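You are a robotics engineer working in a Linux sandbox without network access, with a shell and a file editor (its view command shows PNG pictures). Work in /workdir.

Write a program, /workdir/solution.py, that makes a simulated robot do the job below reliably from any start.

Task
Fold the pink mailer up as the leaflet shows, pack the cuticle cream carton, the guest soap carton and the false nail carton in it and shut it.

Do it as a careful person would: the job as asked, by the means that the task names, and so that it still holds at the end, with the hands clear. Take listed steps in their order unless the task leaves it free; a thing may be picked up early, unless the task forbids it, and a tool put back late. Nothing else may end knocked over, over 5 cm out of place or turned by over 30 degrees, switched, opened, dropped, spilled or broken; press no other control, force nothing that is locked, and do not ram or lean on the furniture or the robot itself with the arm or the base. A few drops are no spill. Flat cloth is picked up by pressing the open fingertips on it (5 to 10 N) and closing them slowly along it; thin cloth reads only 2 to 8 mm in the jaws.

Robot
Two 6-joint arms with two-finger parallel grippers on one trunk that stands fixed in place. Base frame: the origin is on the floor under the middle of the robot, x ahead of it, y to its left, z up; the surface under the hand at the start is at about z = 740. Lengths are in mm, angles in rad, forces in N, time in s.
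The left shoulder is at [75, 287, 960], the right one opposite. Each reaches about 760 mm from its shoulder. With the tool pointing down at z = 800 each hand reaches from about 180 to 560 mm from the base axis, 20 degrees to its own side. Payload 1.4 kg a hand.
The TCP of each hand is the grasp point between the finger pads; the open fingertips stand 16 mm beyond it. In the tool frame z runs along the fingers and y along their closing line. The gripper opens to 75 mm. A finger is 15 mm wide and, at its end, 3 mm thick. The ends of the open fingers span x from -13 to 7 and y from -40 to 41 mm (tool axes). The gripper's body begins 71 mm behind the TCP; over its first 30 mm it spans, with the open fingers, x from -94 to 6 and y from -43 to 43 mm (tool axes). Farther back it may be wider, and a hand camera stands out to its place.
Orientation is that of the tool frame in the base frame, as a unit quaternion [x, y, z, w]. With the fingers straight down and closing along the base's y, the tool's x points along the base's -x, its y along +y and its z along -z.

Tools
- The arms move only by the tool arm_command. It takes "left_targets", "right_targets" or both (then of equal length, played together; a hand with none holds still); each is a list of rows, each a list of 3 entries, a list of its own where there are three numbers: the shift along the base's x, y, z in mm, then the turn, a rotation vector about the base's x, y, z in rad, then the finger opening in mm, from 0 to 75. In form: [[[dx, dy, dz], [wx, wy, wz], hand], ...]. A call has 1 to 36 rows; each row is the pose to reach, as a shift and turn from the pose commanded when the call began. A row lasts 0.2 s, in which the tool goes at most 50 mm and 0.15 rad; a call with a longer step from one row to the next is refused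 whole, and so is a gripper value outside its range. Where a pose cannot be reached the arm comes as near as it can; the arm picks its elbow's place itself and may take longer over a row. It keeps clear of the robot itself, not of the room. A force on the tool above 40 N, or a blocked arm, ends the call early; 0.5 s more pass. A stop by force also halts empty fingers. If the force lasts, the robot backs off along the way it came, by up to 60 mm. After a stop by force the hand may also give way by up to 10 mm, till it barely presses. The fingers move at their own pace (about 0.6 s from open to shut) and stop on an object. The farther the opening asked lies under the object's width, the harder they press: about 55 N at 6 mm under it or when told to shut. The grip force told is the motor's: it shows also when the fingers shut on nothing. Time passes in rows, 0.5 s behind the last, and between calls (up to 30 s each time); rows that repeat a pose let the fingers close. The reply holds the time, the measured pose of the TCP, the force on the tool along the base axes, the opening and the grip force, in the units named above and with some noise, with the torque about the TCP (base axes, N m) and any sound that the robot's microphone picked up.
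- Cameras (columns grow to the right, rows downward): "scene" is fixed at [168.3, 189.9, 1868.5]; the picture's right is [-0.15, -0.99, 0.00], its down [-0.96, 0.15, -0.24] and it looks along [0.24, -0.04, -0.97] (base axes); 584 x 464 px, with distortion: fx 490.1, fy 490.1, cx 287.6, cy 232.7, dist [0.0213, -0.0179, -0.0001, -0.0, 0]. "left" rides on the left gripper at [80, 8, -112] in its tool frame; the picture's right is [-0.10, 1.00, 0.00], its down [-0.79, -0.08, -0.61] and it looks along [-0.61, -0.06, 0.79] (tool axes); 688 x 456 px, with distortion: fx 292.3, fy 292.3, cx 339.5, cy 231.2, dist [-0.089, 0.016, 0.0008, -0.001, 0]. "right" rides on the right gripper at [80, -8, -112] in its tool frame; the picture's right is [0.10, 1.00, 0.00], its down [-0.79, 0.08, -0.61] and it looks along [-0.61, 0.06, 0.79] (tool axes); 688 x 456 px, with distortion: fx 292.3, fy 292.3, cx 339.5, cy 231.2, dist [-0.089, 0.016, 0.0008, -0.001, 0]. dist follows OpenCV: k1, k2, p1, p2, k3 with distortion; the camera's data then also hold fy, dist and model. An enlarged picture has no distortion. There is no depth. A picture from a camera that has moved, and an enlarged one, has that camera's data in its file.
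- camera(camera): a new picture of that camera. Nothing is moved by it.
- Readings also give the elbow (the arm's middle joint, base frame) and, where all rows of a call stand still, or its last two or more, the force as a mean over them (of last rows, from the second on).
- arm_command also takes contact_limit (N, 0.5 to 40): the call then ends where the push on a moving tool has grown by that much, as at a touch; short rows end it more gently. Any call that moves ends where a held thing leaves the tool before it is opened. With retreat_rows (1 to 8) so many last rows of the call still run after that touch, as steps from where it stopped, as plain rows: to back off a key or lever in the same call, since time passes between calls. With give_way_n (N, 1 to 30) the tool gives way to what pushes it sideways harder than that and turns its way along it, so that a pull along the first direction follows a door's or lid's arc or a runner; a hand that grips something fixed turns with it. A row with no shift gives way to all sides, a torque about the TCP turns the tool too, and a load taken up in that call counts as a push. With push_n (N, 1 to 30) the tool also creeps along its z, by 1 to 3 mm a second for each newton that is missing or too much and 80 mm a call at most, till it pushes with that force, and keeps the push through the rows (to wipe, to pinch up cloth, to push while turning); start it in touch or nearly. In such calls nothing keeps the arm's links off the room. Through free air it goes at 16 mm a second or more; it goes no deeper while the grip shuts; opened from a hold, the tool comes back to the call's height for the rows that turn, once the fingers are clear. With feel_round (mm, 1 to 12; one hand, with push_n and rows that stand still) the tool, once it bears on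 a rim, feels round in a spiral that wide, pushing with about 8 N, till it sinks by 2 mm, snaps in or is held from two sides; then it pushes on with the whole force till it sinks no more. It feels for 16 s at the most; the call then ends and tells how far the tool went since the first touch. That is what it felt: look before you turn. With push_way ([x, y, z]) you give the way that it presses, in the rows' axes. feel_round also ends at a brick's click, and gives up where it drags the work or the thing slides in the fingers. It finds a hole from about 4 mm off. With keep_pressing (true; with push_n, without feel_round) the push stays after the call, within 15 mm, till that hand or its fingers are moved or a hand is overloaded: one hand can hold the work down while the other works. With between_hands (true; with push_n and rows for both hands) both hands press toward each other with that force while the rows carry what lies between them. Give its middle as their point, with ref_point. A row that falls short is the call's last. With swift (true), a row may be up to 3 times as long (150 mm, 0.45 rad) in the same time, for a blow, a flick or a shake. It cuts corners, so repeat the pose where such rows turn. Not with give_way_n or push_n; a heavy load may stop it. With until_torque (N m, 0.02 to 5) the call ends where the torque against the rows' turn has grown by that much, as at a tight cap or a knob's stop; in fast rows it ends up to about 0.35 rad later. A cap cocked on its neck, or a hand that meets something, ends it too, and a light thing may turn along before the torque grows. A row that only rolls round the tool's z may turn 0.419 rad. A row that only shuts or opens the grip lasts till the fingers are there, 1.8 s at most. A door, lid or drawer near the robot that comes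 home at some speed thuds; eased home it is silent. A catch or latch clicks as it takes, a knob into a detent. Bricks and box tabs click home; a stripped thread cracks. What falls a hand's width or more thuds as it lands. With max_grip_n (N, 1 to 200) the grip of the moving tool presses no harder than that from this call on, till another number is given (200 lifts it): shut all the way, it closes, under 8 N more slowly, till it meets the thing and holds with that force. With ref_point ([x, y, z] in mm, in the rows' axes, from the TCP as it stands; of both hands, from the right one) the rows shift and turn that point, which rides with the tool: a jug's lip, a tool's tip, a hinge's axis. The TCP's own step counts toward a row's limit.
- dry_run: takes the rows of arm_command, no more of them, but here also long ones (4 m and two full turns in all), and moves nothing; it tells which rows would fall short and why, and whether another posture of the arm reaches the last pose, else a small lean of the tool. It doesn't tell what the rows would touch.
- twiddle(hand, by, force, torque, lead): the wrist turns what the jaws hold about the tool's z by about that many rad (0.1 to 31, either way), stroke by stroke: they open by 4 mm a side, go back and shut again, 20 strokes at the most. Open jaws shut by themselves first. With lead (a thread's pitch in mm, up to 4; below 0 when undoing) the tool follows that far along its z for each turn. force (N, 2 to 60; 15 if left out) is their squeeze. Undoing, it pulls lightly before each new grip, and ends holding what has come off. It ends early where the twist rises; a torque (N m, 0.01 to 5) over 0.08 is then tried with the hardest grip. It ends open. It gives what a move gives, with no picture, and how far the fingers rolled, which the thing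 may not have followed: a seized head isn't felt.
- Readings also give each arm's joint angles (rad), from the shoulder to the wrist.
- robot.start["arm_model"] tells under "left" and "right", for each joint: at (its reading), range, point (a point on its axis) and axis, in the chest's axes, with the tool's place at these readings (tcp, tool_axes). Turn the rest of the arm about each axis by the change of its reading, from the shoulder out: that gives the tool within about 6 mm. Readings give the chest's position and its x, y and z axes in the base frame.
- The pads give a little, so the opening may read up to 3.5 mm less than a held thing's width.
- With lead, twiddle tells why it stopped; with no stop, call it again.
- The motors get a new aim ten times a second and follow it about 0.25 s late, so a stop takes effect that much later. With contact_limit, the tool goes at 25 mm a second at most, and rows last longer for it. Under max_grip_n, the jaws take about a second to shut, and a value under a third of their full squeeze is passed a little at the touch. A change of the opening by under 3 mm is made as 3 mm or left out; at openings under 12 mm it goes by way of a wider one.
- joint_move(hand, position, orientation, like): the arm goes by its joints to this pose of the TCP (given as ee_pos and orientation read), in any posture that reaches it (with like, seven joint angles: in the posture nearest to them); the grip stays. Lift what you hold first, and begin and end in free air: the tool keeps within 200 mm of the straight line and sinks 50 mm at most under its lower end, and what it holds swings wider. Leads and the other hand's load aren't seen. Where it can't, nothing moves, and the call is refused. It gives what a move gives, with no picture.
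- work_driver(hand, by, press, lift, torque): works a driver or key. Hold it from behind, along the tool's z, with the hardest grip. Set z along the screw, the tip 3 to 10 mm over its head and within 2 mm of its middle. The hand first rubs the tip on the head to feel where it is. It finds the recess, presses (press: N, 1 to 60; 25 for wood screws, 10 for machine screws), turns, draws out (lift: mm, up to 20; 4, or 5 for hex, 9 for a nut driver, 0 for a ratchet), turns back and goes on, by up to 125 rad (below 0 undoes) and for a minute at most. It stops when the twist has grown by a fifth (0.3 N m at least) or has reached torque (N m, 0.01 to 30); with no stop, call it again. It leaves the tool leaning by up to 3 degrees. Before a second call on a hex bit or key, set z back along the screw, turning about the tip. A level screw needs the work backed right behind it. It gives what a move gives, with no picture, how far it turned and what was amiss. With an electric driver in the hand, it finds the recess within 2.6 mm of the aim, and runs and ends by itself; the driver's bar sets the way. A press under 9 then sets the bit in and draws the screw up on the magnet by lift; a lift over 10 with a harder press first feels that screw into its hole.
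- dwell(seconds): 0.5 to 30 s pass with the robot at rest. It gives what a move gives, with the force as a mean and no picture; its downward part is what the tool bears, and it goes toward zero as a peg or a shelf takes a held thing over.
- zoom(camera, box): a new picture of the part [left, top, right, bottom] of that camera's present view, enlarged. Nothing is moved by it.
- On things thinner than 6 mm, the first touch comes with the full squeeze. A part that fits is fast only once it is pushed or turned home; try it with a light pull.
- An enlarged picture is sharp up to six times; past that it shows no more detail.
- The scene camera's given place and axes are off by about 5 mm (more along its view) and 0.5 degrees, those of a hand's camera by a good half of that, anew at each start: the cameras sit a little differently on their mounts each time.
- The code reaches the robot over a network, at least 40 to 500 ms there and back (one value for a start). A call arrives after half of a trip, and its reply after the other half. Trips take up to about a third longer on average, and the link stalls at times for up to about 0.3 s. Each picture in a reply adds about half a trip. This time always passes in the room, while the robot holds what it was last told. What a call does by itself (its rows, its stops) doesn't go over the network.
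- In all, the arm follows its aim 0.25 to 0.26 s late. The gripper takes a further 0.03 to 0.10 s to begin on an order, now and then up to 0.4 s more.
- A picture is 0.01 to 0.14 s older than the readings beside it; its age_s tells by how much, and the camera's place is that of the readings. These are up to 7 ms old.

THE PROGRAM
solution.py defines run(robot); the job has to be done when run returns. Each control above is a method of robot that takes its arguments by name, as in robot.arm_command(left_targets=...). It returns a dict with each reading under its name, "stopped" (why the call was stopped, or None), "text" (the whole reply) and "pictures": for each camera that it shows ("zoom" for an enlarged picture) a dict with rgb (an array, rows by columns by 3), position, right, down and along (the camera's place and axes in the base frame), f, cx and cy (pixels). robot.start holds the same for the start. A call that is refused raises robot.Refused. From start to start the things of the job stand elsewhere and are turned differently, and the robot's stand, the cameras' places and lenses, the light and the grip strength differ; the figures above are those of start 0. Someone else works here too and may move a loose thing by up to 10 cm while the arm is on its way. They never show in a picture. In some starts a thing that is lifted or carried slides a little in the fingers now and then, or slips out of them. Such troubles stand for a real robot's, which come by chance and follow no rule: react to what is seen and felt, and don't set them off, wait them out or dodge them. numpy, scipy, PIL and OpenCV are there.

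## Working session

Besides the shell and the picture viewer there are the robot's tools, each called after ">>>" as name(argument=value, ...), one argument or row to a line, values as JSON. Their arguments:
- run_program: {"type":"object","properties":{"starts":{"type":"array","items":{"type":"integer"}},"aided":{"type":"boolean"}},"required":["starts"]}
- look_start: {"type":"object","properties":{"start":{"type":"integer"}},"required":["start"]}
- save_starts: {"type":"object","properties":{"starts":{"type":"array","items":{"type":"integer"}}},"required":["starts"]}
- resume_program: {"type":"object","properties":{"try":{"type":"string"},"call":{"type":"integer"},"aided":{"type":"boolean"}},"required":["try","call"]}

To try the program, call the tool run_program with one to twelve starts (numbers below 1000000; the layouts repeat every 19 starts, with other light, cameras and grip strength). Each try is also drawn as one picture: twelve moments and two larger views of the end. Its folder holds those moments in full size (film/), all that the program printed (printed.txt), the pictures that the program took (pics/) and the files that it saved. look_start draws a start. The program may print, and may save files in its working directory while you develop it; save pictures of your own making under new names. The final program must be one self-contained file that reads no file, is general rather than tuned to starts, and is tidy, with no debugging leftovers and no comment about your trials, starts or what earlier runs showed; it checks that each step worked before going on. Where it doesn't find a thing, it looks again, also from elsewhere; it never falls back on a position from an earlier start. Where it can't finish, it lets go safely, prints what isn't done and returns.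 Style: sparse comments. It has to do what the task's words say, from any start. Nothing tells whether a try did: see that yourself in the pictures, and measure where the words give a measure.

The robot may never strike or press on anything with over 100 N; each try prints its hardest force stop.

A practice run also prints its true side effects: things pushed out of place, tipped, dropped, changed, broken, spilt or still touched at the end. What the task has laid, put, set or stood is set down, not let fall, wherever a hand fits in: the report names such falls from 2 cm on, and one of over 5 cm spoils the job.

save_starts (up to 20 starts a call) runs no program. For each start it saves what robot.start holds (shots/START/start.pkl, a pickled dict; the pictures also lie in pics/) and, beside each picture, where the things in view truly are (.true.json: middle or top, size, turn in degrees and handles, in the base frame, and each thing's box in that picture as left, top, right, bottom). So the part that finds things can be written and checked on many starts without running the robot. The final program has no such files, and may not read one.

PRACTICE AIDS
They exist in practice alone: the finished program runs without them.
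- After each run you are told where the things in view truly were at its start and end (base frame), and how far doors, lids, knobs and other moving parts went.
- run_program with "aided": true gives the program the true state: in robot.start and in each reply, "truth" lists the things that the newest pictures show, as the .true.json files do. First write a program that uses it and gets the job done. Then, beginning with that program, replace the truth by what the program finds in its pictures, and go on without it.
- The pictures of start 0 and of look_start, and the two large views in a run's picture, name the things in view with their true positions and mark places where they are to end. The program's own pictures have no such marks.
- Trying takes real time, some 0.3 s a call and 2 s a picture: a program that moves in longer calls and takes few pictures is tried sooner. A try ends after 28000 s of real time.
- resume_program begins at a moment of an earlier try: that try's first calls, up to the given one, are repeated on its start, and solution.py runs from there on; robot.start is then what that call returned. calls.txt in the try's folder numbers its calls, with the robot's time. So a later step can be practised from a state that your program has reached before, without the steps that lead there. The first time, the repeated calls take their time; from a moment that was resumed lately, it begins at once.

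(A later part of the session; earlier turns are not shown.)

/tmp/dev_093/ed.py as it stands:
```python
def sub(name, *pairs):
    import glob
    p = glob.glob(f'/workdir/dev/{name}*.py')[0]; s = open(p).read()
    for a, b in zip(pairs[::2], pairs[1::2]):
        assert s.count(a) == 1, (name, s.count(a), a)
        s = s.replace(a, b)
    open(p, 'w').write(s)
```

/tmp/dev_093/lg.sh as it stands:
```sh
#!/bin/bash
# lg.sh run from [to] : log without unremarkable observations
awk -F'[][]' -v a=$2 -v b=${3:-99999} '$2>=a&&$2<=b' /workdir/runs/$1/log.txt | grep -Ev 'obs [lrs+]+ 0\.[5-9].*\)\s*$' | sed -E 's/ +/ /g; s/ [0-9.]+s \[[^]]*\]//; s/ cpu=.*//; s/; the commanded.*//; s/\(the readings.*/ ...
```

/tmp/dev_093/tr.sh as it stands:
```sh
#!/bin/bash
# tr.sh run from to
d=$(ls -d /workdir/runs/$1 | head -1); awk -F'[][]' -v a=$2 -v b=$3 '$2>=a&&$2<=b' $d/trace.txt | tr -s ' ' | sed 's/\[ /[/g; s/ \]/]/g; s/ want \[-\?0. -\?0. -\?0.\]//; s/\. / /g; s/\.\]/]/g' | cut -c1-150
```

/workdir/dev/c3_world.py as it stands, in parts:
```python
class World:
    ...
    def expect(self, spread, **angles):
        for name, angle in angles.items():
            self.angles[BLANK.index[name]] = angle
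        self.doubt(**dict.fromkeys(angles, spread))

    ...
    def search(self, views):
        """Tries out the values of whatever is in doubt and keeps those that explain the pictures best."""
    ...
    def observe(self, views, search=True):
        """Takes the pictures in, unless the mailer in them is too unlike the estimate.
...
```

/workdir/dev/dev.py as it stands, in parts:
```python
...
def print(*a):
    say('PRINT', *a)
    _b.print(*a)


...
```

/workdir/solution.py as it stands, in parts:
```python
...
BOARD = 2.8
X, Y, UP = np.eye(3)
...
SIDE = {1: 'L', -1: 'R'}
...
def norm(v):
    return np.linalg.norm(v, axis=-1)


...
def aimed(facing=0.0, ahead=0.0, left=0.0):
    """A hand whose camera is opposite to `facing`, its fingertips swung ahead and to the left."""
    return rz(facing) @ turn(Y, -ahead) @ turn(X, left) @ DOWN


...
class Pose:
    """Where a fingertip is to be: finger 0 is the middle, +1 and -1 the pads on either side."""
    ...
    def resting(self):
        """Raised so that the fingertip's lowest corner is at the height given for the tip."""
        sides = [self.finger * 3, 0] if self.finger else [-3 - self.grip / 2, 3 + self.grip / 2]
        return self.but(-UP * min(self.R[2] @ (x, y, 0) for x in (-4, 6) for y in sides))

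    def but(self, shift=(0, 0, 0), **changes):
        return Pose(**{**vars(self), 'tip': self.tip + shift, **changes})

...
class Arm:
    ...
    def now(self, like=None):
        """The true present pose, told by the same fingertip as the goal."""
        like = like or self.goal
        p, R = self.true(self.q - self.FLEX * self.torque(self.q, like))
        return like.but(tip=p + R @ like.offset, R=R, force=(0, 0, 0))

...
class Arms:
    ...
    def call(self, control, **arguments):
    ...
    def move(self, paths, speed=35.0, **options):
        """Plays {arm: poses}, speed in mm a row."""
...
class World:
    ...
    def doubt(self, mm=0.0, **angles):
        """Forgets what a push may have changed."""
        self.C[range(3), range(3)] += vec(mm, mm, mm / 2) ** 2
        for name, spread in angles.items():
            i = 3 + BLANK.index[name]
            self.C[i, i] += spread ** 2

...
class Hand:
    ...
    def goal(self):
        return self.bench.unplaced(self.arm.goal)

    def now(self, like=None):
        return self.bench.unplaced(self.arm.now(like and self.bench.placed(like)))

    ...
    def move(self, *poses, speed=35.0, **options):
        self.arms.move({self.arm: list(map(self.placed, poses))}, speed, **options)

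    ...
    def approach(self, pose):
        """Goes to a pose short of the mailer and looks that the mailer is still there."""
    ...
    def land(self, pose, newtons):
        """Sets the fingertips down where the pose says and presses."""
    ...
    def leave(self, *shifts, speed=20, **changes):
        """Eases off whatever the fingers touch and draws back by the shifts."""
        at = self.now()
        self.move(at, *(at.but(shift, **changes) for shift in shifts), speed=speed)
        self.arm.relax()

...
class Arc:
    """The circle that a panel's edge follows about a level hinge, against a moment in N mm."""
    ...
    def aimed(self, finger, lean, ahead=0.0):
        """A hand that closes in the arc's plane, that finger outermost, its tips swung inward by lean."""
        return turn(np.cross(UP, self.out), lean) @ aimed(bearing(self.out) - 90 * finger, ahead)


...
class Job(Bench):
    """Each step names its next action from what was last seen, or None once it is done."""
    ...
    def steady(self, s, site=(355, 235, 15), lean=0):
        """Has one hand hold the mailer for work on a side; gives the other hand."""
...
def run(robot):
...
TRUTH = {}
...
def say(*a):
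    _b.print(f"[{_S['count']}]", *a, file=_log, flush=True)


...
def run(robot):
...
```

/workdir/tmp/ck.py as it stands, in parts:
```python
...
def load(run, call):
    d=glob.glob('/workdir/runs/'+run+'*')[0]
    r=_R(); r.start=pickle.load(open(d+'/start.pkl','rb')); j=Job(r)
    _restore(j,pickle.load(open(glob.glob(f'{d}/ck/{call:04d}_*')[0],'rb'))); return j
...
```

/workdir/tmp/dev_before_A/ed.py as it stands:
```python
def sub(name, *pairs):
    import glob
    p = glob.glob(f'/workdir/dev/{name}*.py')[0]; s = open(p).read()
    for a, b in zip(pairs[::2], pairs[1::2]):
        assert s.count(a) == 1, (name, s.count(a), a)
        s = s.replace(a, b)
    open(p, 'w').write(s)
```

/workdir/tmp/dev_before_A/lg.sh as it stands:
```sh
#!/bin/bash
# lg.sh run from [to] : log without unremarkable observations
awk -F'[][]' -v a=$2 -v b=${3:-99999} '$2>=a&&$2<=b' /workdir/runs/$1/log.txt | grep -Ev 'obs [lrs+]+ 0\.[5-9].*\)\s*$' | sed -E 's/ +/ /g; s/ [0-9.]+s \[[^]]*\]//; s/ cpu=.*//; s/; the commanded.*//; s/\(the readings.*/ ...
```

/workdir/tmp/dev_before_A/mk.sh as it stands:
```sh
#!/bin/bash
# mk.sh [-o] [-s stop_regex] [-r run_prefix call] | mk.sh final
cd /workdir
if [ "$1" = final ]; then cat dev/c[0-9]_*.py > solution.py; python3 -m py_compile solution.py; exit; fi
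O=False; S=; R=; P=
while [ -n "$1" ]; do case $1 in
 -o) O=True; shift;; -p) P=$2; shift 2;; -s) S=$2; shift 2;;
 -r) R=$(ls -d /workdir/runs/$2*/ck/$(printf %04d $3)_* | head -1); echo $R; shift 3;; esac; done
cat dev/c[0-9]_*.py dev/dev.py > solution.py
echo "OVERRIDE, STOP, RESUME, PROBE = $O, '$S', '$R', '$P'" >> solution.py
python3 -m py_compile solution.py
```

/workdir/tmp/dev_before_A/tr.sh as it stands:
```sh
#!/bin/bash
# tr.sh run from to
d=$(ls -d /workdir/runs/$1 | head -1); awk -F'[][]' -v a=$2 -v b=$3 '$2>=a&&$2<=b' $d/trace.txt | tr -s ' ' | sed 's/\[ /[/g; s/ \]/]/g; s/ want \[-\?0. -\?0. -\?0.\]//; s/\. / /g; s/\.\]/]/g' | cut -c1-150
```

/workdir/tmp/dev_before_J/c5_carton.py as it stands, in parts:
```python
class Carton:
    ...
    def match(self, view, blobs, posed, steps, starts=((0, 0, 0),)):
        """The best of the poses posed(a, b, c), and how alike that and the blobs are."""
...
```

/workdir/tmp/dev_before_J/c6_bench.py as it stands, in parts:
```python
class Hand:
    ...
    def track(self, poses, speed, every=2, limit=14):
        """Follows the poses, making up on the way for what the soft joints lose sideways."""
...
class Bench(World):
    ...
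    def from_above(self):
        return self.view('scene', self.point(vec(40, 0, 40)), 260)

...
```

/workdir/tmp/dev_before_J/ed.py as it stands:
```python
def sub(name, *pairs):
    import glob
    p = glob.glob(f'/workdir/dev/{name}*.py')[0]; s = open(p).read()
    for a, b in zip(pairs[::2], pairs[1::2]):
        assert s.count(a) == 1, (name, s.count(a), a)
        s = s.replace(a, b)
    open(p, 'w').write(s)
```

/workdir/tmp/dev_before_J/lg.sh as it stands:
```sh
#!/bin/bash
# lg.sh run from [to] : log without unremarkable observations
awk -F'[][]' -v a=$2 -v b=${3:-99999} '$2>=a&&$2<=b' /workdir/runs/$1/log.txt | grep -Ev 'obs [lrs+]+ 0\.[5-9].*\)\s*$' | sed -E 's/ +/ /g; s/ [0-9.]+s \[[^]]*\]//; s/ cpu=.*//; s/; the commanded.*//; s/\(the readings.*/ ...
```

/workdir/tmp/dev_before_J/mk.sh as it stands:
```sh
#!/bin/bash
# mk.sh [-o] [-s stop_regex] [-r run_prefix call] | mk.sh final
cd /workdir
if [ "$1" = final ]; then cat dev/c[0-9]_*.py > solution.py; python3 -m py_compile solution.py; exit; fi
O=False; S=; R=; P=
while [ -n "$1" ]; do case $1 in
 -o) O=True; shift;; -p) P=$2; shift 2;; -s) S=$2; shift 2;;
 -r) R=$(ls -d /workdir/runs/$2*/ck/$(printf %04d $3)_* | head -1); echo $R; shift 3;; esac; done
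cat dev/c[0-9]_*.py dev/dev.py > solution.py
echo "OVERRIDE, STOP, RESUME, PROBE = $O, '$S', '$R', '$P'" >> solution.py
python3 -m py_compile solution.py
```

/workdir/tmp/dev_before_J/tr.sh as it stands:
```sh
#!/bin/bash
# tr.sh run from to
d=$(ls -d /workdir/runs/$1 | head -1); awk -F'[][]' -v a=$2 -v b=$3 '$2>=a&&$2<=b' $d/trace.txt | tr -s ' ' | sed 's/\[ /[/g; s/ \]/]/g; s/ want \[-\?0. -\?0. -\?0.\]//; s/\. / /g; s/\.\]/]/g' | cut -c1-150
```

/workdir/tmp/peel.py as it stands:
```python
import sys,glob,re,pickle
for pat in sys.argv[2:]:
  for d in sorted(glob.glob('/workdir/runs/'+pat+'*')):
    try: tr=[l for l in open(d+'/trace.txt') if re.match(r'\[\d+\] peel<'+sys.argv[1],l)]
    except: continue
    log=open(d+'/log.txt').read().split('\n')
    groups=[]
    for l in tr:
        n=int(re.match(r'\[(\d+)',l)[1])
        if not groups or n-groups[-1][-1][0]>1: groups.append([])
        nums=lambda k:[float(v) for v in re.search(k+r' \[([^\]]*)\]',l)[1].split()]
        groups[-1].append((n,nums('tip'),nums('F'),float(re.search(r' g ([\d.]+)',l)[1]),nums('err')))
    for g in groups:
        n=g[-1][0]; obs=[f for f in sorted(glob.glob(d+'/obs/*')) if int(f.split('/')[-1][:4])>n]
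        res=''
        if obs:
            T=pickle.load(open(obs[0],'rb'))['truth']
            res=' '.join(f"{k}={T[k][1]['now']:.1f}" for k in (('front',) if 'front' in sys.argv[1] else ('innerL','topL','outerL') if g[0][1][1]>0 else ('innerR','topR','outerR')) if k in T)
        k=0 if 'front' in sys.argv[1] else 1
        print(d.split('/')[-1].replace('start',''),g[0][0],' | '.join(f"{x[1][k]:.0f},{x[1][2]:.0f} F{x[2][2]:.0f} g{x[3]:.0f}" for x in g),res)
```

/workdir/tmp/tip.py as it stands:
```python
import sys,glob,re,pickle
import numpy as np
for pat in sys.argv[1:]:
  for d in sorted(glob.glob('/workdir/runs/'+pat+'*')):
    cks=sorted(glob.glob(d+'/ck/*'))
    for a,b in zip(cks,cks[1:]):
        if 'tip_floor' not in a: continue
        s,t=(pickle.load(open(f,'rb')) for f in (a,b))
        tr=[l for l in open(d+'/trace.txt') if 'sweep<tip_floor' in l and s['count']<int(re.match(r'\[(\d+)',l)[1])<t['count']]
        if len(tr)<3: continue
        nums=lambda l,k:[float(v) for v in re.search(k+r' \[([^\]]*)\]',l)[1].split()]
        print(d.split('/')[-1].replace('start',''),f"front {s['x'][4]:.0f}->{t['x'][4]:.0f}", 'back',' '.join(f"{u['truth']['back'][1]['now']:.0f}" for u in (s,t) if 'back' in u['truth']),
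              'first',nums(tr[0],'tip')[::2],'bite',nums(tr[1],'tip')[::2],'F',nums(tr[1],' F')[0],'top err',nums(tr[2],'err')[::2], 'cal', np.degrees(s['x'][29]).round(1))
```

```bash
cd /workdir/dev; sed -i 's#-r) R=$(ls -d /workdir/runs/$2\*/ck/$(printf %04d $3)_\* | head -1); echo $R; shift 3;;#-r) R="$R $(ls -d /workdir/runs/$2*/ck/$(printf %04d $3)_* | head -1)"; shift 3;;#' mk.sh; echo 'echo $R' >> mk.sh; cat > /tmp/e3.py <<'EOF'
from ed import sub
sub('dev', """def run(robot):
    if RESUME:
""", """def run(robot):
    global RESUME
    if RESUME:
        def gap(f):
            s = _pk.load(open(f, 'rb'))['arms']
            return sum(norm(s[n]['p'] - robot.start[n + '_ee_pos']) for n in s)
        RESUME = min(RESUME.split(), key=gap)
        say('resume', RESUME, gap(RESUME))
""")
EOF
PYTHONPATH=. python3 /tmp/e3.py; cd ..; cat > tmp/xpeel2.py <<'EOF'

def xpeel(hand, arc, finger, name, lift, inset, squeeze, lean=3, ff=15, pn=20, ahead=0.0, dwell=7, level=3, pre=3, slow=0, mid=5):
    def pose(angle, grip, squeeze=0):
        return Pose(foot, arc.aimed(finger, lean - angle, ahead), grip, -finger, -UP * ff, squeeze).resting()
    foot = arc.pivot - arc.out * inset + UP * BOARD / 2
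    on = pose(level, 75).but(force=(0, 0, 0))
    hand.approach(on.but(UP * 40))
    hand.land(on, ff)
    foot = foot + hand.goal.tip - on.tip
    push, span = dict(push_n=pn, push_way=[0, 0, -1]), arc.radius + inset
    out = []
    def note():
        hand.arms.call('camera', camera=hand.name)
        g = hand.arm.opening; n = hand.now(); o = n.tip + n.R[:, 1] * finger * g
        out.append(f"{abs(n.tip[1]):.0f},{n.tip[2]:.1f} o{o[2]:.1f} F{hand.arm.felt[2]:.0f} g{g:.0f} f{TRUTH[name][1]['now']:.1f}")
    if pre: hand.move(*[pose(0, 75)] * pre, **push); note()
    hand.move(*[pose(0, span, 20)] * dwell, max_grip_n=squeeze, **push); note()
    if slow:
        hand.move(*[pose(0, span, 20)] * 3, *(pose(a, span, 20) for a in np.linspace(0, mid, slow)), **push); note()
    hand.move(pose(lift, span, 20), speed=6, **push); note()
    hand.move(pose(lift / 2, span, 20), pose(lift / 3, 75), pose(lift / 3, 75), pose(0, 75), speed=3, **push)
    hand.leave(UP * 40)
    return ' | '.join(out)


def peel_side(self, s):
    hand = self.steady(s)
    for k in VARIANTS:
        kw = dict(dict(lift=10, inset=4, squeeze=7, ahead=22 if s > 0 else 28), **k)
        self.doubt(3)
        try:
            say('VAR', k, xpeel(hand, Arc((-20 if s > 0 else -12, s * 153), s * Y, 65.4), s, 'inner' + SIDE[s], **kw))
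        except Failed as e:
            say('VAR', k, e); hand.leave(UP * 40)
    raise SystemExit
Job.peel_side = peel_side
VARIANTS = [{}, {}, dict(slow=10), dict(slow=10), dict(pre=0), dict(pre=0, level=0), dict(pre=0, slow=10), dict(slow=10, squeeze=10), dict(slow=10, inset=7), dict(slow=10, lean=1, level=1), dict(pn=12, ff=10), dict(pn=12, ff=10, slow=10)]
EOF
bash dev/mk.sh -p 'overbend|force_front|track' -s 'tuck_ear_1_back' -r 100_start29 255 -r 100_start37 528 -r 100_start37 793; cat tmp/xpeel2.py >> solution.py; python3 tmp/peel.py peel_side 100 | cut -c1-260
```

```text
/workdir/runs/100_start29/ck/0255_force_front.pkl /workdir/runs/100_start37/ck/0528_peel_side_1.pkl /workdir/runs/100_start37/ck/0793_peel_side_-1.pkl
100_1 431 151,1 F27 g74 | 152,2 F16 g67 | 149,1 F26 g66 | 153,2 F17 g75 | 154,1 F22 g75 | 153,2 F19 g63 | 153,1 F14 g54 | 162,2 F19 g75 innerL=8.9 topL=-1.4 outerL=0.2
100_1 674 -150,1 F22 g75 | -152,2 F20 g71 | -141,0 F17 g50 | -152,1 F19 g74 | -151,1 F21 g74 | -151,2 F20 g67 | -147,3 F18 g65 | -152,1 F21 g75 innerR=4.8 topR=0.7 outerR=-0.0
100_1 781 -151,1 F23 g74 | -153,2 F20 g70 | -150,2 F21 g66 | -155,1 F21 g75 | -155,1 F21 g75 | -153,2 F19 g66 | -151,2 F17 g62 | -156,1 F20 g73 innerR=11.3 topR=-0.5 outerR=-0.0
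100_31 411 149,3 F23 g74 | 152,3 F17 g69 | 150,3 F23 g66 | 154,3 F19 g74 | 154,3 F21 g74 | 153,3 F19 g66 | 153,3 F8 g60 | 159,3 F20 g75 innerL=11.8 topL=-0.2 outerL=0.0
100_31 600 -152,1 F23 g74 | -154,2 F21 g67 | -151,2 F22 g65 | -156,2 F20 g75 | -155,2 F21 g75 | -156,3 F20 g66 | -148,-0 F16 g51 | -158,2 F19 g75 innerR=0.0 topR=0.0 outerR=-0.0
100_31 630 -154,1 F21 g74 | -154,2 F20 g66 | -151,2 F22 g63 | -157,1 F19 g75 | -157,1 F22 g75 | -156,2 F20 g67 | -152,1 F19 g58 | -159,2 F16 g73 innerR=8.7 topR=-1.6 outerR=0.2
100_32 518 151,2 F25 g74 | 154,2 F19 g71 | 144,0 F21 g48 | 154,3 F16 g75 | 154,2 F22 g75 | 153,2 F18 g64 | 151,2 F10 g60 | 157,2 F16 g73 innerL=10.3 topL=-0.2 outerL=0.0
100_32 708 -152,2 F22 g74 | -153,3 F18 g66 | -149,3 F21 g65 | -154,2 F19 g74 | -154,2 F21 g74 | -153,2 F20 g64 | -149,2 F18 g63 | -155,2 F19 g73 innerR=6.7 topR=0.1 outerR=-0.1
100_33 428 152,3 F26 g74 | 154,3 F17 g70 | 144,0 F23 g50 | 155,3 F19 g75 | 155,3 F21 g75 | 154,3 F17 g64 | 152,2 F13 g60 | 162,3 F19 g75 innerL=6.9 topL=-1.6 outerL=0.2
100_33 606 -152,1 F23 g75 | -151,2 F20 g67 | -149,2 F19 g63 | -155,2 F20 g75 | -155,2 F21 g75 | -152,2 F20 g63 | -150,2 F17 g59 | -157,2 F20 g75 innerR=9.3 topR=-0.6 outerR=-0.0
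100_37 546 152,1 F28 g74 | 155,2 F16 g70 | 146,-1 F26 g51 | 156,2 F19 g75 | 155,2 F21 g75 | 155,2 F16 g66 | 146,-1 F12 g51 | 156,2 F18 g73 innerL=0.0 topL=0.0 outerL=-0.0
100_37 574 153,2 F26 g74 | 156,2 F19 g68 | 147,-1 F25 g51 | 157,2 F19 g75 | 157,1 F23 g75 | 156,2 F19 g66 | 147,-1 F13 g50 | 158,2 F20 g75 innerL=0.2 topL=-0.0 outerL=0.0
100_37 599 152,2 F25 g74 | 155,2 F15 g66 | 146,-1 F24 g48 | 157,2 F19 g74 | 157,2 F22 g74 | 156,2 F18 g67 | 147,-1 F11 g51 | 157,2 F17 g73 innerL=1.2 topL=-0.1 outerL=0.0
100_37 625 153,2 F26 g74 | 153,2 F18 g65 | 152,1 F23 g60 | 158,2 F16 g75 | 158,1 F23 g75 | 154,2 F17 g60 | 152,1 F13 g59 | 159,2 F17 g75 innerL=12.8 topL=-0.4 outerL=0.0
100_37 808 -152,1 F22 g74 | -154,2 F21 g70 | -141,-1 F18 g48 | -154,0 F20 g74 | -154,-0 F22 g74 | -154,1 F20 g69 | -142,-2 F18 g50 | -154,2 F18 g73 innerR=-0.1 topR=0.1 outerR=-0.1
100_37 836 -155,-0 F22 g75 | -155,1 F19 g67 | -145,-1 F18 g48 | -157,1 F17 g75 | -157,1 F21 g75 | -156,1 F21 g67 | -146,-2 F18 g48 | -158,1 F19 g75 innerR=0.2 topR=-0.1 outerR=-0.1
100_37 864 -151,1 F23 g75 | -153,2 F20 g71 | -142,-0 F20 g50 | -152,1 F20 g75 | -152,0 F22 g75 | -151,2 F19 g66 | -149,1 F18 g60 | -155,1 F19 g73 innerR=11.6 topR=-0.2 outerR=-0.1
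100_5 398 153,3 F25 g74 | 156,3 F17 g66 | 147,0 F22 g48 | 158,3 F17 g75 | 158,3 F21 g75 | 156,3 F20 g63 | 155,2 F8 g56 | 162,3 F20 g73 innerL=7.3 topL=-1.4 outerL=0.2
100_5 580 -152,-1 F23 g75 | -153,1 F19 g69 | -143,-0 F19 g50 | -153,1 F19 g75 | -153,1 F21 g75 | -155,2 F20 g73 | -143,-1 F17 g50 | -153,1 F20 g73 innerR=0.2 topR=0.4 outerR=-0.0
100_5 608 -152,0 F22 g75 | -152,2 F19 g68 | -142,-0 F19 g49 | -152,1 F20 g75 | -152,1 F21 g75 | -150,2 F20 g66 | -147,2 F18 g62 | -153,1 F21 g73 innerR=9.2 topR=0.1 outerR=-0.0
100_8 466 152,1 F26 g74 | 154,2 F16 g64 | 152,-0 F25 g63 | 156,1 F18 g75 | 156,1 F24 g75 | 155,1 F19 g61 | 153,-0 F15 g58 | 159,1 F20 g73 innerL=10.2 topL=-0.8 outerL=0.1
100_8 644 -152,1 F23 g74 | -152,2 F19 g66 | -148,2 F21 g65 | -153,2 F19 g75 | -153,2 F21 g75 | -152,2 F19 g64 | -150,1 F18 g60 | -156,2 F21 g75 innerR=11.0 topR=-0.2 outerR=0.0
```

>>> resume_program(
  try="100_start29",
  call=255,
  aided=true,
)

```text
start 29: the program ran to its end; ended at 469 s after 65 calls; force stops 0; side effects: gift right inner is still touched; picture: runs/101_start29/film.png
truly, at the start (base frame, mm): pink mailer middle [415.0, 318.0, 741.0], turned -101.0 degrees; cuticle cream carton middle [513.0, -167.0, 753.0], turned 19.0 degrees; pink mailer top [419.0, 317.0, 743.0], turned -101.0 degrees; guest soap carton middle [493.0, -111.0, 752.0], turned 19.0 degrees; false nail carton middle [473.0, -52.0, 752.0], turned 19.0 degrees; pink mailer right front ear middle [314.0, 228.0, 741.0], turned to -0.0 degrees (shut 90.0, open 0.0); folded purple t-shirt middle [456.0, -462.0, 769.0], turned -89.0 degrees; pink mailer front wall middle [334.0, 334.0, 741.0], turned to 0.0 degrees (shut 90.0, open 0.0); folded purple t-shirt middle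 [462.0, -458.0, 749.0], turned -91.0 degrees; pink mailer right outer wall middle [392.0, 200.0, 741.0], turned to -0.0 degrees (shut 90.0, open 0.0); pink mailer right wall top middle [385.0, 166.0, 741.0], turned to -0.0 degrees (shut 90.0, open 0.0); pink mailer right inner wall middle [379.0, 132.0, 741.0], turned to -0.0 degrees (shut 90.0, open 0.0); pink mailer left front ear middle [356.0, 439.0, 741.0], turned to -0.0 degrees (shut 90.0, open 0.0); pink mailer right back ear middle [475.0, 196.0, 741.0], turned to 0.0 degrees (shut 90.0, open 0.0); pink mailer back wall middle [497.0, 302.0, 741.0], turned to -0.0 degrees (shut 90.0, open 0.0); pink mailer left outer wall middle [438.0, 435.0, 741.0], turned to -0.0 degrees (shut 90.0, open 0.0)
truly, at the end (base frame, mm): pink mailer middle [363.0, 263.0, 742.0], turned -109.0 degrees; cuticle cream carton middle [513.0, -167.0, 753.0], turned 19.0 degrees; pink mailer top [367.0, 262.0, 743.0], turned -109.0 degrees; guest soap carton middle [493.0, -111.0, 752.0], turned 19.0 degrees; false nail carton middle [473.0, -52.0, 752.0], turned 19.0 degrees; pink mailer right inner wall middle [303.0, 84.0, 741.0], turned to 0.3 degrees (shut 90.0, open 0.0); pink mailer right wall top middle [314.0, 116.0, 741.0], turned to -0.3 degrees (shut 90.0, open 0.0); pink mailer right outer wall middle [325.0, 149.0, 742.0], turned to 0.0 degrees (shut 90.0, open 0.0); pink mailer left front ear middle [337.0, 382.0, 772.0], turned to -29.7 degrees (shut 90.0, open 0.0); pink mailer right front ear middle [271.0, 184.0, 772.0], turned to -29.7 degrees (shut 90.0, open 0.0); pink mailer right back ear middle [391.0, 146.0, 772.0], turned to -38.5 degrees (shut 90.0, open 0.0); pink mailer left lid wing middle [436.0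, 344.0, 854.0], turned to 1.5 degrees (shut 90.0, open 0.0); pink mailer front wall middle [315.0, 279.0, 773.0], turned to 90.7 degrees (shut 90.0, open 0.0); pink mailer right lid wing middle [373.0, 154.0, 854.0], turned to 0.2 degrees (shut 90.0, open 0.0); pink mailer tuck flap middle [398.0, 251.0, 932.0], turned to 0.0 degrees (shut 90.0, open 0.0); pink mailer lid middle [404.0, 249.0, 854.0], turned to 1.4 degrees (shut 90.0, open 0.0)
truly, parts that move: pink mailer right front ear turns from 90 (shut) to 0 (open) degrees: -0 at the start, -51.6 to -0 on the way, -29.7 at the end; pink mailer front wall turns from 90 (shut) to 0 (open) degrees: 0 at the start, 0 to 156.2 on the way, 90.7 at the end; pink mailer right outer wall turns from 90 (shut) to 0 (open) degrees: -0 at the start, -1.3 to 1.2 on the way, 0 at the end; pink mailer right wall top turns from 90 (shut) to 0 (open) degrees: -0 at the start, -0.3 to 0.5 on the way, -0.3 at the end; pink mailer right inner wall turns from 90 (shut) to 0 (open) degrees: -0 at the start, -0 to 1 on the way, 0.3 at the end; pink mailer left front ear turns from 90 (shut) to 0 (open) degrees: -0 at the start, -51.6 to -0 on the way, -29.7 at the end; pink mailer right back ear turns from 90 (shut) to 0 (open) degrees: 0 at the start, -67.2 to 0.3 on the way, -38.5 at the end; pink mailer back wall turns from 90 (shut) to 0 (open) degrees: -0 at the start, -0.1 to 161.3 on the way, 93.4 at the end
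```

>>> resume_program(
  try="100_start37",
  call=528,
  aided=true,
)

```text
start 37: the program ran to its end; ended at 1077 s after 280 calls; force stops 1, the hardest at 48 N; side effects: gift is still touched; picture: runs/102_start37/film.png
truly, at the start (base frame, mm): pink mailer middle [365.0, 193.0, 741.0], turned -61.0 degrees; cuticle cream carton middle [364.0, -79.0, 753.0], turned 92.0 degrees; pink mailer top [368.0, 195.0, 743.0], turned -61.0 degrees; guest soap carton middle [304.0, -81.0, 752.0], turned 92.0 degrees; false nail carton middle [242.0, -83.0, 752.0], turned 92.0 degrees; gift tray middle [304.0, -81.0, 746.0], turned 92.0 degrees; pink mailer front wall middle [292.0, 154.0, 741.0], turned to 0.0 degrees (shut 90.0, open 0.0); pink mailer right front ear middle [344.0, 60.0, 741.0], turned to -0.0 degrees (shut 90.0, open 0.0); pink mailer left front ear middle [241.0, 249.0, 741.0], turned to -0.0 degrees (shut 90.0, open 0.0); pink mailer left outer wall middle [307.0, 299.0, 741.0], turned to -0.0 degrees (shut 90.0, open 0.0); pink mailer right outer wall middle [422.0, 88.0, 741.0], turned to -0.0 degrees (shut 90.0, open 0.0); pink mailer back wall middle [438.0, 233.0, 741.0], turned to -0.0 degrees (shut 90.0, open 0.0); pink mailer left wall top middle [291.0, 329.0, 741.0], turned to -0.0 degrees (shut 90.0, open 0.0); pink mailer right wall top middle [438.0, 57.0, 741.0], turned to -0.0 degrees (shut 90.0, open 0.0); pink mailer right inner wall middle [455.0, 27.0, 741.0], turned to -0.0 degrees (shut 90.0, open 0.0); pink mailer left back ear middle [385.0, 327.0, 741.0], turned to 0.0 degrees (shut 90.0, open 0.0)
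truly, at the end (base frame, mm): pink mailer middle [359.0, 273.0, 741.0], turned -106.0 degrees; cuticle cream carton middle [364.0, -79.0, 753.0], turned 92.0 degrees; pink mailer top [363.0, 272.0, 743.0], turned -106.0 degrees; false nail carton middle [242.0, -83.0, 752.0], turned 92.0 degrees; pink mailer right outer wall middle [326.0, 157.0, 742.0], turned to 0.0 degrees (shut 90.0, open 0.0); pink mailer left inner wall middle [410.0, 455.0, 742.0], turned to 0.1 degrees (shut 90.0, open 0.0); pink mailer right front ear middle [273.0, 186.0, 771.0], turned to -15.5 degrees (shut 90.0, open 0.0); pink mailer left wall top middle [400.0, 422.0, 742.0], turned to -0.1 degrees (shut 90.0, open 0.0); pink mailer front wall middle [307.0, 287.0, 773.0], turned to 86.1 degrees (shut 90.0, open 0.0); pink mailer right back ear middle [395.0, 156.0, 771.0], turned to -35.6 degrees (shut 90.0, open 0.0); pink mailer right wall top middle [317.0, 124.0, 742.0], turned to -0.2 degrees (shut 90.0, open 0.0); pink mailer back wall middle [410.0, 259.0, 773.0], turned to 87.3 degrees (shut 90.0, open 0.0); pink mailer left outer wall middle [391.0, 388.0, 742.0], turned to 0.0 degrees (shut 90.0, open 0.0); pink mailer left front ear middle [352.0, 365.0, 773.0], turned to 85.3 degrees (shut 90.0, open 0.0); pink mailer right inner wall middle [308.0, 91.0, 741.0], turned to 0.2 degrees (shut 90.0, open 0.0); pink mailer right lid wing middle [386.0, 161.0, 854.0], turned to 0.2 degrees (shut 90.0, open 0.0)
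truly, parts that move: pink mailer front wall turns from 90 (shut) to 0 (open) degrees: 0 at the start, 0 to 150.5 on the way, 86.1 at the end; pink mailer right front ear turns from 90 (shut) to 0 (open) degrees: -0 at the start, -34.2 to -0 on the way, -15.5 at the end; pink mailer left front ear turns from 90 (shut) to 0 (open) degrees: -0 at the start, -34.2 to 162.6 on the way, 85.3 at the end; pink mailer left outer wall turns from 90 (shut) to 0 (open) degrees: -0 at the start, -0.1 to 0.6 on the way, 0 at the end; pink mailer right outer wall turns from 90 (shut) to 0 (open) degrees: -0 at the start, -0.2 to 1.8 on the way, 0 at the end; pink mailer back wall turns from 90 (shut) to 0 (open) degrees: -0 at the start, -0.2 to 157 on the way, 87.3 at the end; pink mailer left wall top turns from 90 (shut) to 0 (open) degrees: -0 at the start, -0.6 to 5.4 on the way, -0.1 at the end; pink mailer right wall top turns from 90 (shut) to 0 (open) degrees: -0 at the start, -0.2 to -0 on the way, -0.2 at the end
```

```bash
cd /workdir; ls runs | tail -4; cut -c1-200 runs/101_start29/log.txt | tail -32; grep VAR runs/102_start37/log.txt | cut -c1-260
```

```text
100_start5
100_start8
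101_start29
102_start37
[0] resume /workdir/runs/100_start29/ck/0255_force_front.pkl 0.4236067977500121
[255] == force_front t=0 cpu=1
[258]   obs l+s 0.76  0.0s [342. 266. -15.] d(-5,0,0.0) front=13~0/13 back=95~0/94 bearL=-40~0 bearR=-40~0/-38
[268]   probe track [-36. -44.  54.] [-0.  0. -1.] 29.3 fe0 fr93 ba93 li1 fl0
[271]   probe track [-32. -44.  54.] [-3.  1.  1.] 29.3 fe0 fr96 ba93 li1 fl0
[274]   probe track [-28. -46.  52.] [1. 2. 0.] 29.1 fe0 fr102 ba93 li1 fl0
[277]   probe track [-21. -46.  51.] [-1.  2.  3.] 29.1 fe0 fr109 ba93 li1 fl0
[280]   probe track [-21. -49.  47.] [-1.  2.  3.] 29.1 fe0 fr110 ba93 li1 fl0
[283]   probe track [-22. -50.  42.] [-3.  0.  4.] 29.1 fe0 fr112 ba93 li1 fl0
[286]   probe track [-15. -50.  39.] [-4. -0.  3.] 29.1 fe0 fr121 ba93 li1 fl0
[289]   probe track [-11. -49.  36.] [-0. -0.  6.] 29.1 fe0 fr127 ba93 li1 fl0
[292]   probe overbend [ -6. -49.  31.] [-5. -1.  7.] 29.1 fe-2 fr137 ba93 li1 fl0
[295]   probe overbend [ -4. -50.  27.] [-12.   4.  28.] 29.0 fe-12 fr143 ba93 li1 fl0
[298]   probe overbend [ -2. -51.  22.] [-10.   8.  27.] 28.8 fe-24 fr148 ba93 li1 fl0
[301]   probe overbend [ -2. -51.  20.] [-12.   9.  28.] 28.8 fe-35 fr152 ba93 li1 fl0
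[304]   probe overbend [ -1. -51.  17.] [-9.  4. 26.] 28.6 fe-52 fr156 ba93 li1 fl0
[307]   probe overbend [ -5. -47.  33.] [ 1. -2. -1.] 29.1 fe-30 fr135 ba93 li1 fl0
[310]   probe overbend [-16. -46.  53.] [-1.  1. -2.] 29.0 fe-30 fr111 ba93 li1 fl0
[313]   probe overbend [-42. -47.  58.] [-1.  0. -1.] 29.0 fe-30 fr91 ba93 li1 fl0
[316]   probe overbend [-59. -47.  55.] [ 2. -1. -0.] 29.0 fe-30 fr91 ba93 li1 fl0
[320]   obs l+s 0.90  0.5s [359. 263. -19.] d(-4,0,0.4) front=90~0/91 fearL=-30~0/-30 fearR=-31~1/-30
[320] == tuck_ear_1_back t=468 cpu=2
[549] VAR {} 153,1.5 o-0.8 F27 g74 f0.0 | 154,1.8 o-0.1 F16 g67 f0.0 | 146,-0.0 o5.2 F26 g49 f0.5
[570] VAR {} 154,2.2 o-0.5 F27 g74 f0.5 | 157,1.9 o0.4 F17 g65 f0.6 | 149,0.1 o5.7 F26 g51 f0.6
[596] VAR {'slow': 10} 153,1.6 o-0.8 F27 g74 f0.6 | 154,2.0 o0.3 F16 g69 f0.6 | 152,1.0 o4.3 F23 g63 f4.7 | 152,1.2 o9.6 F22 g63 f8.6
[621] VAR {'slow': 10} 153,2.1 o-0.7 F26 g74 f0.2 | 155,2.1 o0.5 F16 g65 f0.2 | 153,1.2 o4.2 F24 g62 f4.5 | 153,1.4 o9.5 F21 g62 f9.3
[641] VAR {'pre': 0} 156,2.5 o0.7 F15 g60 f0.3 | 155,-0.2 o7.6 F28 g56 f10.2
[661] VAR {'pre': 0, 'level': 0} 154,2.6 o1.3 F11 g61 f1.0 | 151,-0.7 o7.3 F28 g61 f10.2
[685] VAR {'pre': 0, 'slow': 10} 154,1.9 o0.3 F20 g60 f0.5 | 153,0.7 o3.9 F22 g60 f5.5 | 153,1.1 o9.3 F21 g60 f10.1
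[708] VAR {'slow': 10, 'squeeze': 10} 153,1.7 o-0.7 F27 g74 f1.0 | 154,2.0 o0.5 F16 g61 f1.1 | 153,1.5 o4.7 F21 g61 f5.7 | 153,1.2 o9.5 F21 g61 f10.5
[733] VAR {'slow': 10, 'inset': 7} 151,2.4 o-1.0 F29 g74 f0.3 | 153,2.1 o0.6 F15 g60 f0.6 | 153,1.1 o4.0 F21 g60 f5.0 | 152,1.2 o9.0 F20 g59 f9.7
[759] VAR {'slow': 10, 'lean': 1, 'level': 1} 152,0.7 o-0.8 F27 g75 f1.0 | 151,1.4 o0.3 F18 g67 f1.0 | 151,1.4 o5.4 F23 g67 f3.5 | 150,1.2 o10.8 F24 g66 f6.4
[783] VAR {'pn': 12, 'ff': 10} 151,2.7 o-0.7 F23 g74 f0.6 | 154,2.6 o1.0 F9 g59 f0.9 | 153,0.9 o8.6 F22 g59 f10.1
[808] VAR {'pn': 12, 'ff': 10, 'slow': 10} 152,2.7 o-0.4 F20 g74 f0.3 | 154,2.8 o1.1 F6 g60 f0.7 | 154,1.8 o5.0 F13 g58 f5.6 | 154,1.9 o9.6 F13 g58 f10.2
```

```bash
cd /workdir/dev; cat > /tmp/e4.py <<'EOF'
from ed import sub
sub('c8', """            hand.track([pose(a, 4.8) for a in np.linspace(104, 142, 8)], 12)
""", """            self.expect(6, front=97)
            self.doubt(6)
            self.observe([self.from_above()])
            hand.track([pose(a, 4.8) for a in np.linspace(100, 142, 8)], 12)
""", """s, (22, 31), 4, 7, 22 if s > 0 else 28)""", """s, (22, 31), 4, 8, 22 if s > 0 else 28)""",
"""((20, 50), (75, 14)), 3 + self.attempt / 2, 12)""", """((20, 50), (75, 14)), 3.5 + self.attempt / 2, 12)""")
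sub('c7', """        hand.move(pose(lift, span, 20), speed=6, **push)
""", """        hand.move(*(pose(max(a, 0), span, 20) for a in np.linspace(-1.5, 5, 13)), pose(lift, span, 20), speed=6, **push)
""")
EOF
PYTHONPATH=. python3 /tmp/e4.py; cd ..; python3 tmp/tip.py 100 096 | cut -c1-200; bash dev/lg.sh 100_start1 440 560 | cut -c1-220
```

```text
100_1 front 11->16 back -0 32 first [-119.4, -1.1] bite [-111.3, 3.0] F -1.3 top err [5.2, 3.2] cal 4.1
100_29 front 8->13 back -0 33 first [-118.9, 0.0] bite [-111.9, 0.8] F -6.4 top err [5.5, 1.0] cal 1.0
100_31 front 15->22 back -0 31 first [-118.9, 3.7] bite [-111.0, 4.8] F -5.6 top err [6.8, 3.0] cal -2.0
100_32 front 12->17 back -0 5 first [-117.5, 1.6] bite [-109.2, 1.7] F -5.1 top err [11.9, 1.4] cal -0.3
100_32 front 17->19 back 5 32 first [-116.7, 17.6] bite [-107.0, 19.0] F -2.5 top err [8.1, 1.2] cal -0.3
100_33 front 9->13 back -0 33 first [-118.1, 0.1] bite [-112.3, 2.1] F -5.3 top err [6.1, 2.3] cal -4.5
100_37 front 12->16 back -0 7 first [-116.5, 0.4] bite [-109.9, 1.8] F -5.2 top err [11.7, 3.2] cal 3.9
100_37 front 16->17 back 7 32 first [-118.4, 18.7] bite [-106.8, 19.2] F -7.6 top err [7.4, 1.3] cal 3.9
100_5 front 12->17 back -0 32 first [-117.2, 1.6] bite [-112.2, 1.8] F -6.1 top err [6.5, 1.0] cal -0.4
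100_8 front 16->20 back -0 3 first [-118.9, 4.8] bite [-109.6, 5.5] F -3.5 top err [12.1, 3.4] cal 6.1
100_8 front 20->20 back 3 5 first [-117.7, 16.7] bite [-106.8, 19.3] F -3.3 top err [13.4, 3.6] cal 6.1
100_8 front 20->22 back 5 31 first [-115.7, 19.4] bite [-106.5, 19.5] F -6.9 top err [5.7, 1.0] cal 6.1
096_1 front 13->18 back -0 33 first [-119.9, 1.6] bite [-110.0, 2.2] F -3.6 top err [4.2, 2.1] cal 4.6
096_19 front 11->16 back -0 33 first [-115.5, 1.1] bite [-112.2, 2.6] F -6.3 top err [5.8, 2.0] cal 0.6
096_29 front 11->16 back -0 32 first [-117.9, 0.3] bite [-110.8, 1.4] F -4.6 top err [8.0, 2.2] cal 1.2
096_31 front 15->20 back -0 32 first [-119.5, 4.1] bite [-111.5, 5.7] F -3.6 top err [4.4, 2.9] cal -1.7
096_32 front 11->15 back -0 31 first [-117.5, 4.0] bite [-110.5, 0.5] F -3.0 top err [6.7, -0.0] cal 0.2
096_34 front 13->17 back -0 32 first [-116.2, 2.0] bite [-109.7, 3.1] F -4.6 top err [5.4, 3.4] cal 1.5
096_36 front 13->18 back -0 32 first [-118.4, 1.4] bite [-110.3, 2.6] F -5.7 top err [7.2, 1.7] cal 1.2
096_37 front 10->14 back -0 33 first [-117.8, 0.4] bite [-111.0, 2.1] F -5.3 top err [6.6, 2.8] cal 4.1
096_8 front 11->15 back -0 32 first [-116.5, 2.4] bite [-111.3, 0.5] F -5.8 top err [6.9, 0.9] cal 5.6
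[442] obs l+s 0.79 d(1,-4,0.0) innerL=8~1
[442] == raise_side_1 t=754
[469] obs l+s 0.77 d(1,-4,-0.0) outerL=40~0 topL=4~2 innerL=12~2/13
[469] == lock_side_1 t=796
[485] roll_side<lock_side stopped in row 4 (left hand): the held thing left the tool; the comman
[501] seat_side<lock_side heard: click
[506] obs l+s 0.67 d(-0,-5,-0.9) outerL=83~4 topL=99~4/95! innerL=94~4
[506] == lock_side_1 t=858
[516] obs l+s 0.74 d(0,-5,-0.9) bearL=86~0/89! outerL=89~3/90 topL=99~4/95! innerL=90~4/85!
[537] obs l+s 0.76 d(1,-5,-0.4) outerL=86~1 topL=95~3/95
[537] == lock_side_1 t=908
[546] obs l+s 0.72 d(1,-6,-0.3) bearL=86~0/89! wingL=7~8/1! innerL=92~2/85!
```

```bash
cd /workdir; bash dev/lg.sh 100_start1 560 830 | grep -E '==|obs' | sed -n '1,60p' | cut -c1-170 | grep -A60 'peel_side_-1' ; bash dev/lg.sh 100_start32 700 830 | cut -c1-200; bash dev/tr.sh 100_start32 765 782 | cut -c1-200
```

```text
[658] == peel_side_-1 t=1100
[685] obs r+s 0.76 d(-0,-2,-0.7) innerR=7~1
[685] == raise_side_-1 t=1144
[712] obs r+s 0.76 d(-0,-2,-0.7) topR=-3~3 innerR=10~3
[712] == raise_side_-1 t=1187
[715] obs r+s 0.80 d(-0,-2,-0.7) topR=-3~2/0! innerR=9~2/5!
[737] == raise_side_-1 t=1227
[740] obs r+s 0.80 d(-0,-2,-0.7) innerR=7~2/4!
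[764] == peel_side_-1 t=1270
[767] obs r+s 0.77 d(-0,-2,-0.7) innerR=7~2/4!
[792] obs r+s 0.74 d(-1,-2,-0.7) innerR=14~2
[792] == raise_side_-1 t=1315
[816] obs r+s 0.73 d(-0,-2,-1.0) outerR=42~0 topR=4~2/1
[816] == lock_side_-1 t=1355
[719] obs r+s 0.70 d(1,-2,-1.2) innerR=8~1
[719] == raise_side_-1 t=1041
[743] obs r+s 0.69 d(2,-2,-1.0) innerR=12~3
[743] == raise_side_-1 t=1075
[766] obs r+s 0.69 d(1,-2,-0.4) fearR=91~1/89 outerR=41~0 topR=10~2/3! innerR=7~2/13!
[766] == lock_side_-1 t=1109
[769] obs r+s 0.78 d(1,-2,-0.4) topR=9~2/3! innerR=7~2/13!
[779] seat_side<lock_side stopped in row 9 (right hand): the force on the tool passed its limit 
[780] PRINT Trying again: stopped in row 9 (right hand): the force on the tool passed its limit at 43 N 
[781] back_out<clear stopped in row 4 (right hand): the force on the tool passed its limit 
[789] obs l+s 0.85 d(2,-2,-0.3) topR=26~3 innerR=21~3
[793] obs r+s 0.71 d(2,-2,-0.2) topR=30~2/36! innerR=16~2/10!
[794] == lock_side_-1 t=1174
[808] obs r+s 0.78 d(2,-4,-0.4) topR=31~2/36! innerR=15~2/10!
[767] go<approach r tip [-12.1 -196.4 77.8] err [-0.1 -2.1 -4.1] F [-1 -1.1 2.5] g 29.9 
[770] approach<roll_side r tip [-13.6 -195.4 77.4] err [-1.6 -1.1 -4.4] F [1.7 -0.8 -1.9] g 29.9 
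[771] settle<approach r tip [-13.3 -194 80.8] err [-1.3 0.3 -1] F [2.7 0.3 -2.4] g 29.9 
[772] settle<approach r tip [-12.3 -194.1 82] err [-0.3 0.3 0.1] F [3.7 -0.9 -2.1] g 29.9 
[773] roll_side<lock_side r tip [-12.4 -161.9 60.1] err [-0.4 -0.6 0.3] F [-1.9 -1.1 3] g 29.9 
[774] roll_side<lock_side r tip [-12.1 -81 92.1] err [-0.1 2.8 6.7] want [0 1.8 -0.3] F [-2.5 -1.9 1.1] g 29.9 
[775] roll_side<lock_side r tip [-11.5 -66.7 83.2] err [0.5 3.9 6.5] want [0 3.5 -5] F [-0.8 -4.1 5.7] g 28.1 
[776] roll_side<lock_side r tip [-11.4 -58.4 70.5] err [0.6 5.5 12.8] want [-0 2.5 -5.5] F [-6.6 -6.6 18.2] g 28.1 
[777] roll_side<lock_side r tip [-9.8 -61.6 59.9] err [2.2 4.3 22.3] want [-0 4 -3] F [-8.6 -6.4 28] g 25.9 
[778] roll_side<lock_side r tip [-10.8 -71.8 52.9] err [1.2 3.5 24] want [0 6 -2] F [-8.6 -6 30.9] g 17.3 
[779] seat_side<lock_side r tip [-7.9 -74.1 62.5] err [4.1 5.9 45.5] F [-5.2 -2.2 15.1] g 29.2 stopped in row 9 (right hand): the force on the tool pa
[780] take_up<seat_side l tip [-25.3 82.7 32] err [-0 -0.3 -0.7] want [0 0 -20] F [-0.3 1.4 20.7] g 9.0 
[781] back_out<clear r tip [-9.3 -58.4 60.2] err [2.3 136 -21.6] F [-4.1 -0.1 14] g 29.2 stopped in row 4 (right hand): the force on the tool passed i
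[782] take_up<back_out l tip [-25.6 82.8 31.9] err [-0.3 -0.2 -0.9] want [0 0 -20] F [-1.1 0.7 21.3] g 9.0 
```

```bash
cd /workdir; cat > tmp/roll.py <<'EOF'
import sys,glob,re
for pat in sys.argv[1:]:
  for d in sorted(glob.glob('/workdir/runs/'+pat+'*')):
    try: tr=[l for l in open(d+'/trace.txt') if re.match(r'\[\d+\] roll_side<',l)]
    except: continue
    groups=[]
    for l in tr:
        n=int(re.match(r'\[(\d+)',l)[1])
        if not groups or n-groups[-1][-1][0]>5: groups.append([])
        nums=lambda k:[float(v) for v in re.search(k+r' \[([^\]]*)\]',l)[1].split()]
        groups[-1].append((n,nums('err'),nums(' F')))
    for g in groups: print(d.split('/')[-1].replace('start',''),g[0][0],' '.join(f"{x[1][2]:.0f}/{x[2][2]:.0f}" for x in g[1:]))
EOF
python3 tmp/roll.py 100 096 095 | paste - - | cut -c1-170; ls runs/100_start32/im | sort -n | awk -F. '$1>760 && $1<800' | tr '\n' ' '; python3 - <<'EOF'
import pickle,glob
for f in sorted(glob.glob('/workdir/runs/100_start32/obs/*')):
    n=int(f.split('/')[-1][:4])
    if 760<n<830:
        T=pickle.load(open(f,'rb'))['truth']
        print(n,{k:(T[k][0],round(T[k][1]['now'])) for k in ('front','back','lid','fearR','bearR','outerR','topR','innerR','wingR') if k in T})
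EOF
```

```text
100_1 478 -1/0 -3/1 -2/1 -1/0 -1/2 4/27	100_1 824 3/2 2/2 -2/4 4/0 3/6 7/16
100_31 460 1/-2 -0/2 1/2 2/1 2/6 4/27	100_31 677 5/2 4/4 2/4 5/6 10/15
100_32 563 -0/-2 -2/3 -2/2 2/2 -0/7 3/29	100_32 773 7/1 6/6 13/18 22/28 24/31
100_32 812 0/2 -2/0 -3/4 3/7 8/15	100_33 472 0/-1 -0/3 -1/2 1/0 1/5 4/30
100_33 650 2/2 0/1 -1/4 4/2 3/5 8/15	100_37 669 1/-0 0/2 0/2 2/4 5/26
100_37 907 1/2 -1/2 -1/3 3/2 2/5 7/14	100_5 440 1/-1 -1/2 0/2 2/6 4/31
100_5 651 3/3 5/8 1/4 5/8 10/16	100_8 506 -0/-0 -0/3 -1/2 -0/3 4/25
100_8 686 3/1 -0/2 -1/3 5/2 2/7 8/13	096_1 511 3/-2 2/2 1/1 2/-1
096_1 556 0/3 -3/0 -1/2 2/5 5/32	096_1 779 4/1 1/3 1/3 6/2 4/6 9/16
096_1 819 0/1 -8/-2 -2/3 1/4 4/12	096_19 382 0/-1 -0/5 -1/2 3/1
096_19 425 -1/3 -4/2 -0/1 1/4 4/29	096_19 586 2/2 -1/0 -1/2 5/2 3/6 8/16
096_29 398 2/-0 0/3 -0/2 2/0	096_29 446 -1/3 -4/1 -1/2 2/2 -0/7 3/29
096_29 499 -2/4 -6/0 -2/2 0/4 4/30	096_29 688 2/2 -1/1 -2/3 5/2 3/6 7/14
096_31 439 2/-1 2/2 2/3 3/-0	096_31 486 -2/4 -5/3 -2/3 0/5 4/30
096_31 650 3/2 1/3 -1/3 6/3 3/5 8/15	096_32 547 0/-2 0/3 0/2 2/4 6/27
096_32 778 2/2 -0/2 1/4 6/3 2/6 7/16	096_34 417 0/-0 -1/3 -1/3 1/0
096_34 461 -2/3 -4/1 -0/4 0/4 3/26	096_34 631 3/2 1/1 -1/3 3/6 8/16
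096_36 568 0/-0 -0/4 -2/3 1/1	096_36 612 -2/2 -4/1 -2/2 1/-0
096_36 658 -2/2 -6/1 -3/2 -1/3 3/25	096_36 850 3/2 3/2 2/4 5/6 9/12
095_2 434 -2/0 -1/3 -2/2 -0/3 3/27	095_2 618 3/1 1/2 2/4 4/3 3/6 8/14
095_3 427 1/-1 0/3 2/2 3/2 0/8 4/28	095_3 593 4/2 2/1 3/4 5/8 9/14
095_4 464 0/-1 1/4 -0/2 1/3 4/26	095_4 629 2/1 1/3 0/4 4/7 8/15
095_6 483 2/-0 2/5 1/3 3/1 0/5 4/28	095_6 696 4/2 2/2 -1/3 6/3 4/7 8/14
095_7 391 -1/1 -1/3 0/5 1/0 0/5 3/28	095_7 550 4/2 2/4 1/5 5/7 9/12
095_9 438 0/-2 -0/3 -0/2 2/5 5/26	095_9 606 1/2 -0/2 -2/4 1/6 6/16
765.pkl 766.pkl 768.pkl 769.pkl 788.pkl 789.pkl 792.pkl 793.pkl 796.pkl 797.pkl 766 {'front': (766, 89), 'back': (763, 89), 'lid': (761, 0), 'fearR': (766, 89), 'bearR': (719, 87), 'outerR': (762, 41), 'topR': (766, 3), 'innerR': (766, 13), 'wingR': (766, 0)}
769 {'front': (769, 89), 'back': (769, 89), 'lid': (761, 0), 'fearR': (766, 89), 'bearR': (719, 87), 'outerR': (769, 41), 'topR': (769, 3), 'innerR': (769, 13), 'wingR': (766, 0)}
789 {'front': (789, 89), 'back': (789, 89), 'lid': (789, 0), 'fearR': (789, 89), 'bearR': (784, 87), 'outerR': (782, 90), 'topR': (782, 77), 'innerR': (782, 21), 'wingR': (782, 0)}
793 {'front': (793, 89), 'back': (793, 89), 'lid': (793, 0), 'fearR': (793, 89), 'bearR': (793, 87), 'outerR': (793, 41), 'topR': (793, 36), 'innerR': (793, 10), 'wingR': (793, 0)}
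797 {'front': (797, 89), 'back': (797, 89), 'lid': (797, 0), 'fearR': (797, 89), 'bearR': (793, 87), 'outerR': (793, 41), 'topR': (793, 36), 'innerR': (793, 10), 'wingR': (793, 0)}
808 {'front': (808, 89), 'back': (808, 89), 'lid': (805, 0), 'fearR': (805, 89), 'bearR': (805, 87), 'outerR': (808, 41), 'topR': (808, 36), 'innerR': (808, 10), 'wingR': (793, 0)}
```

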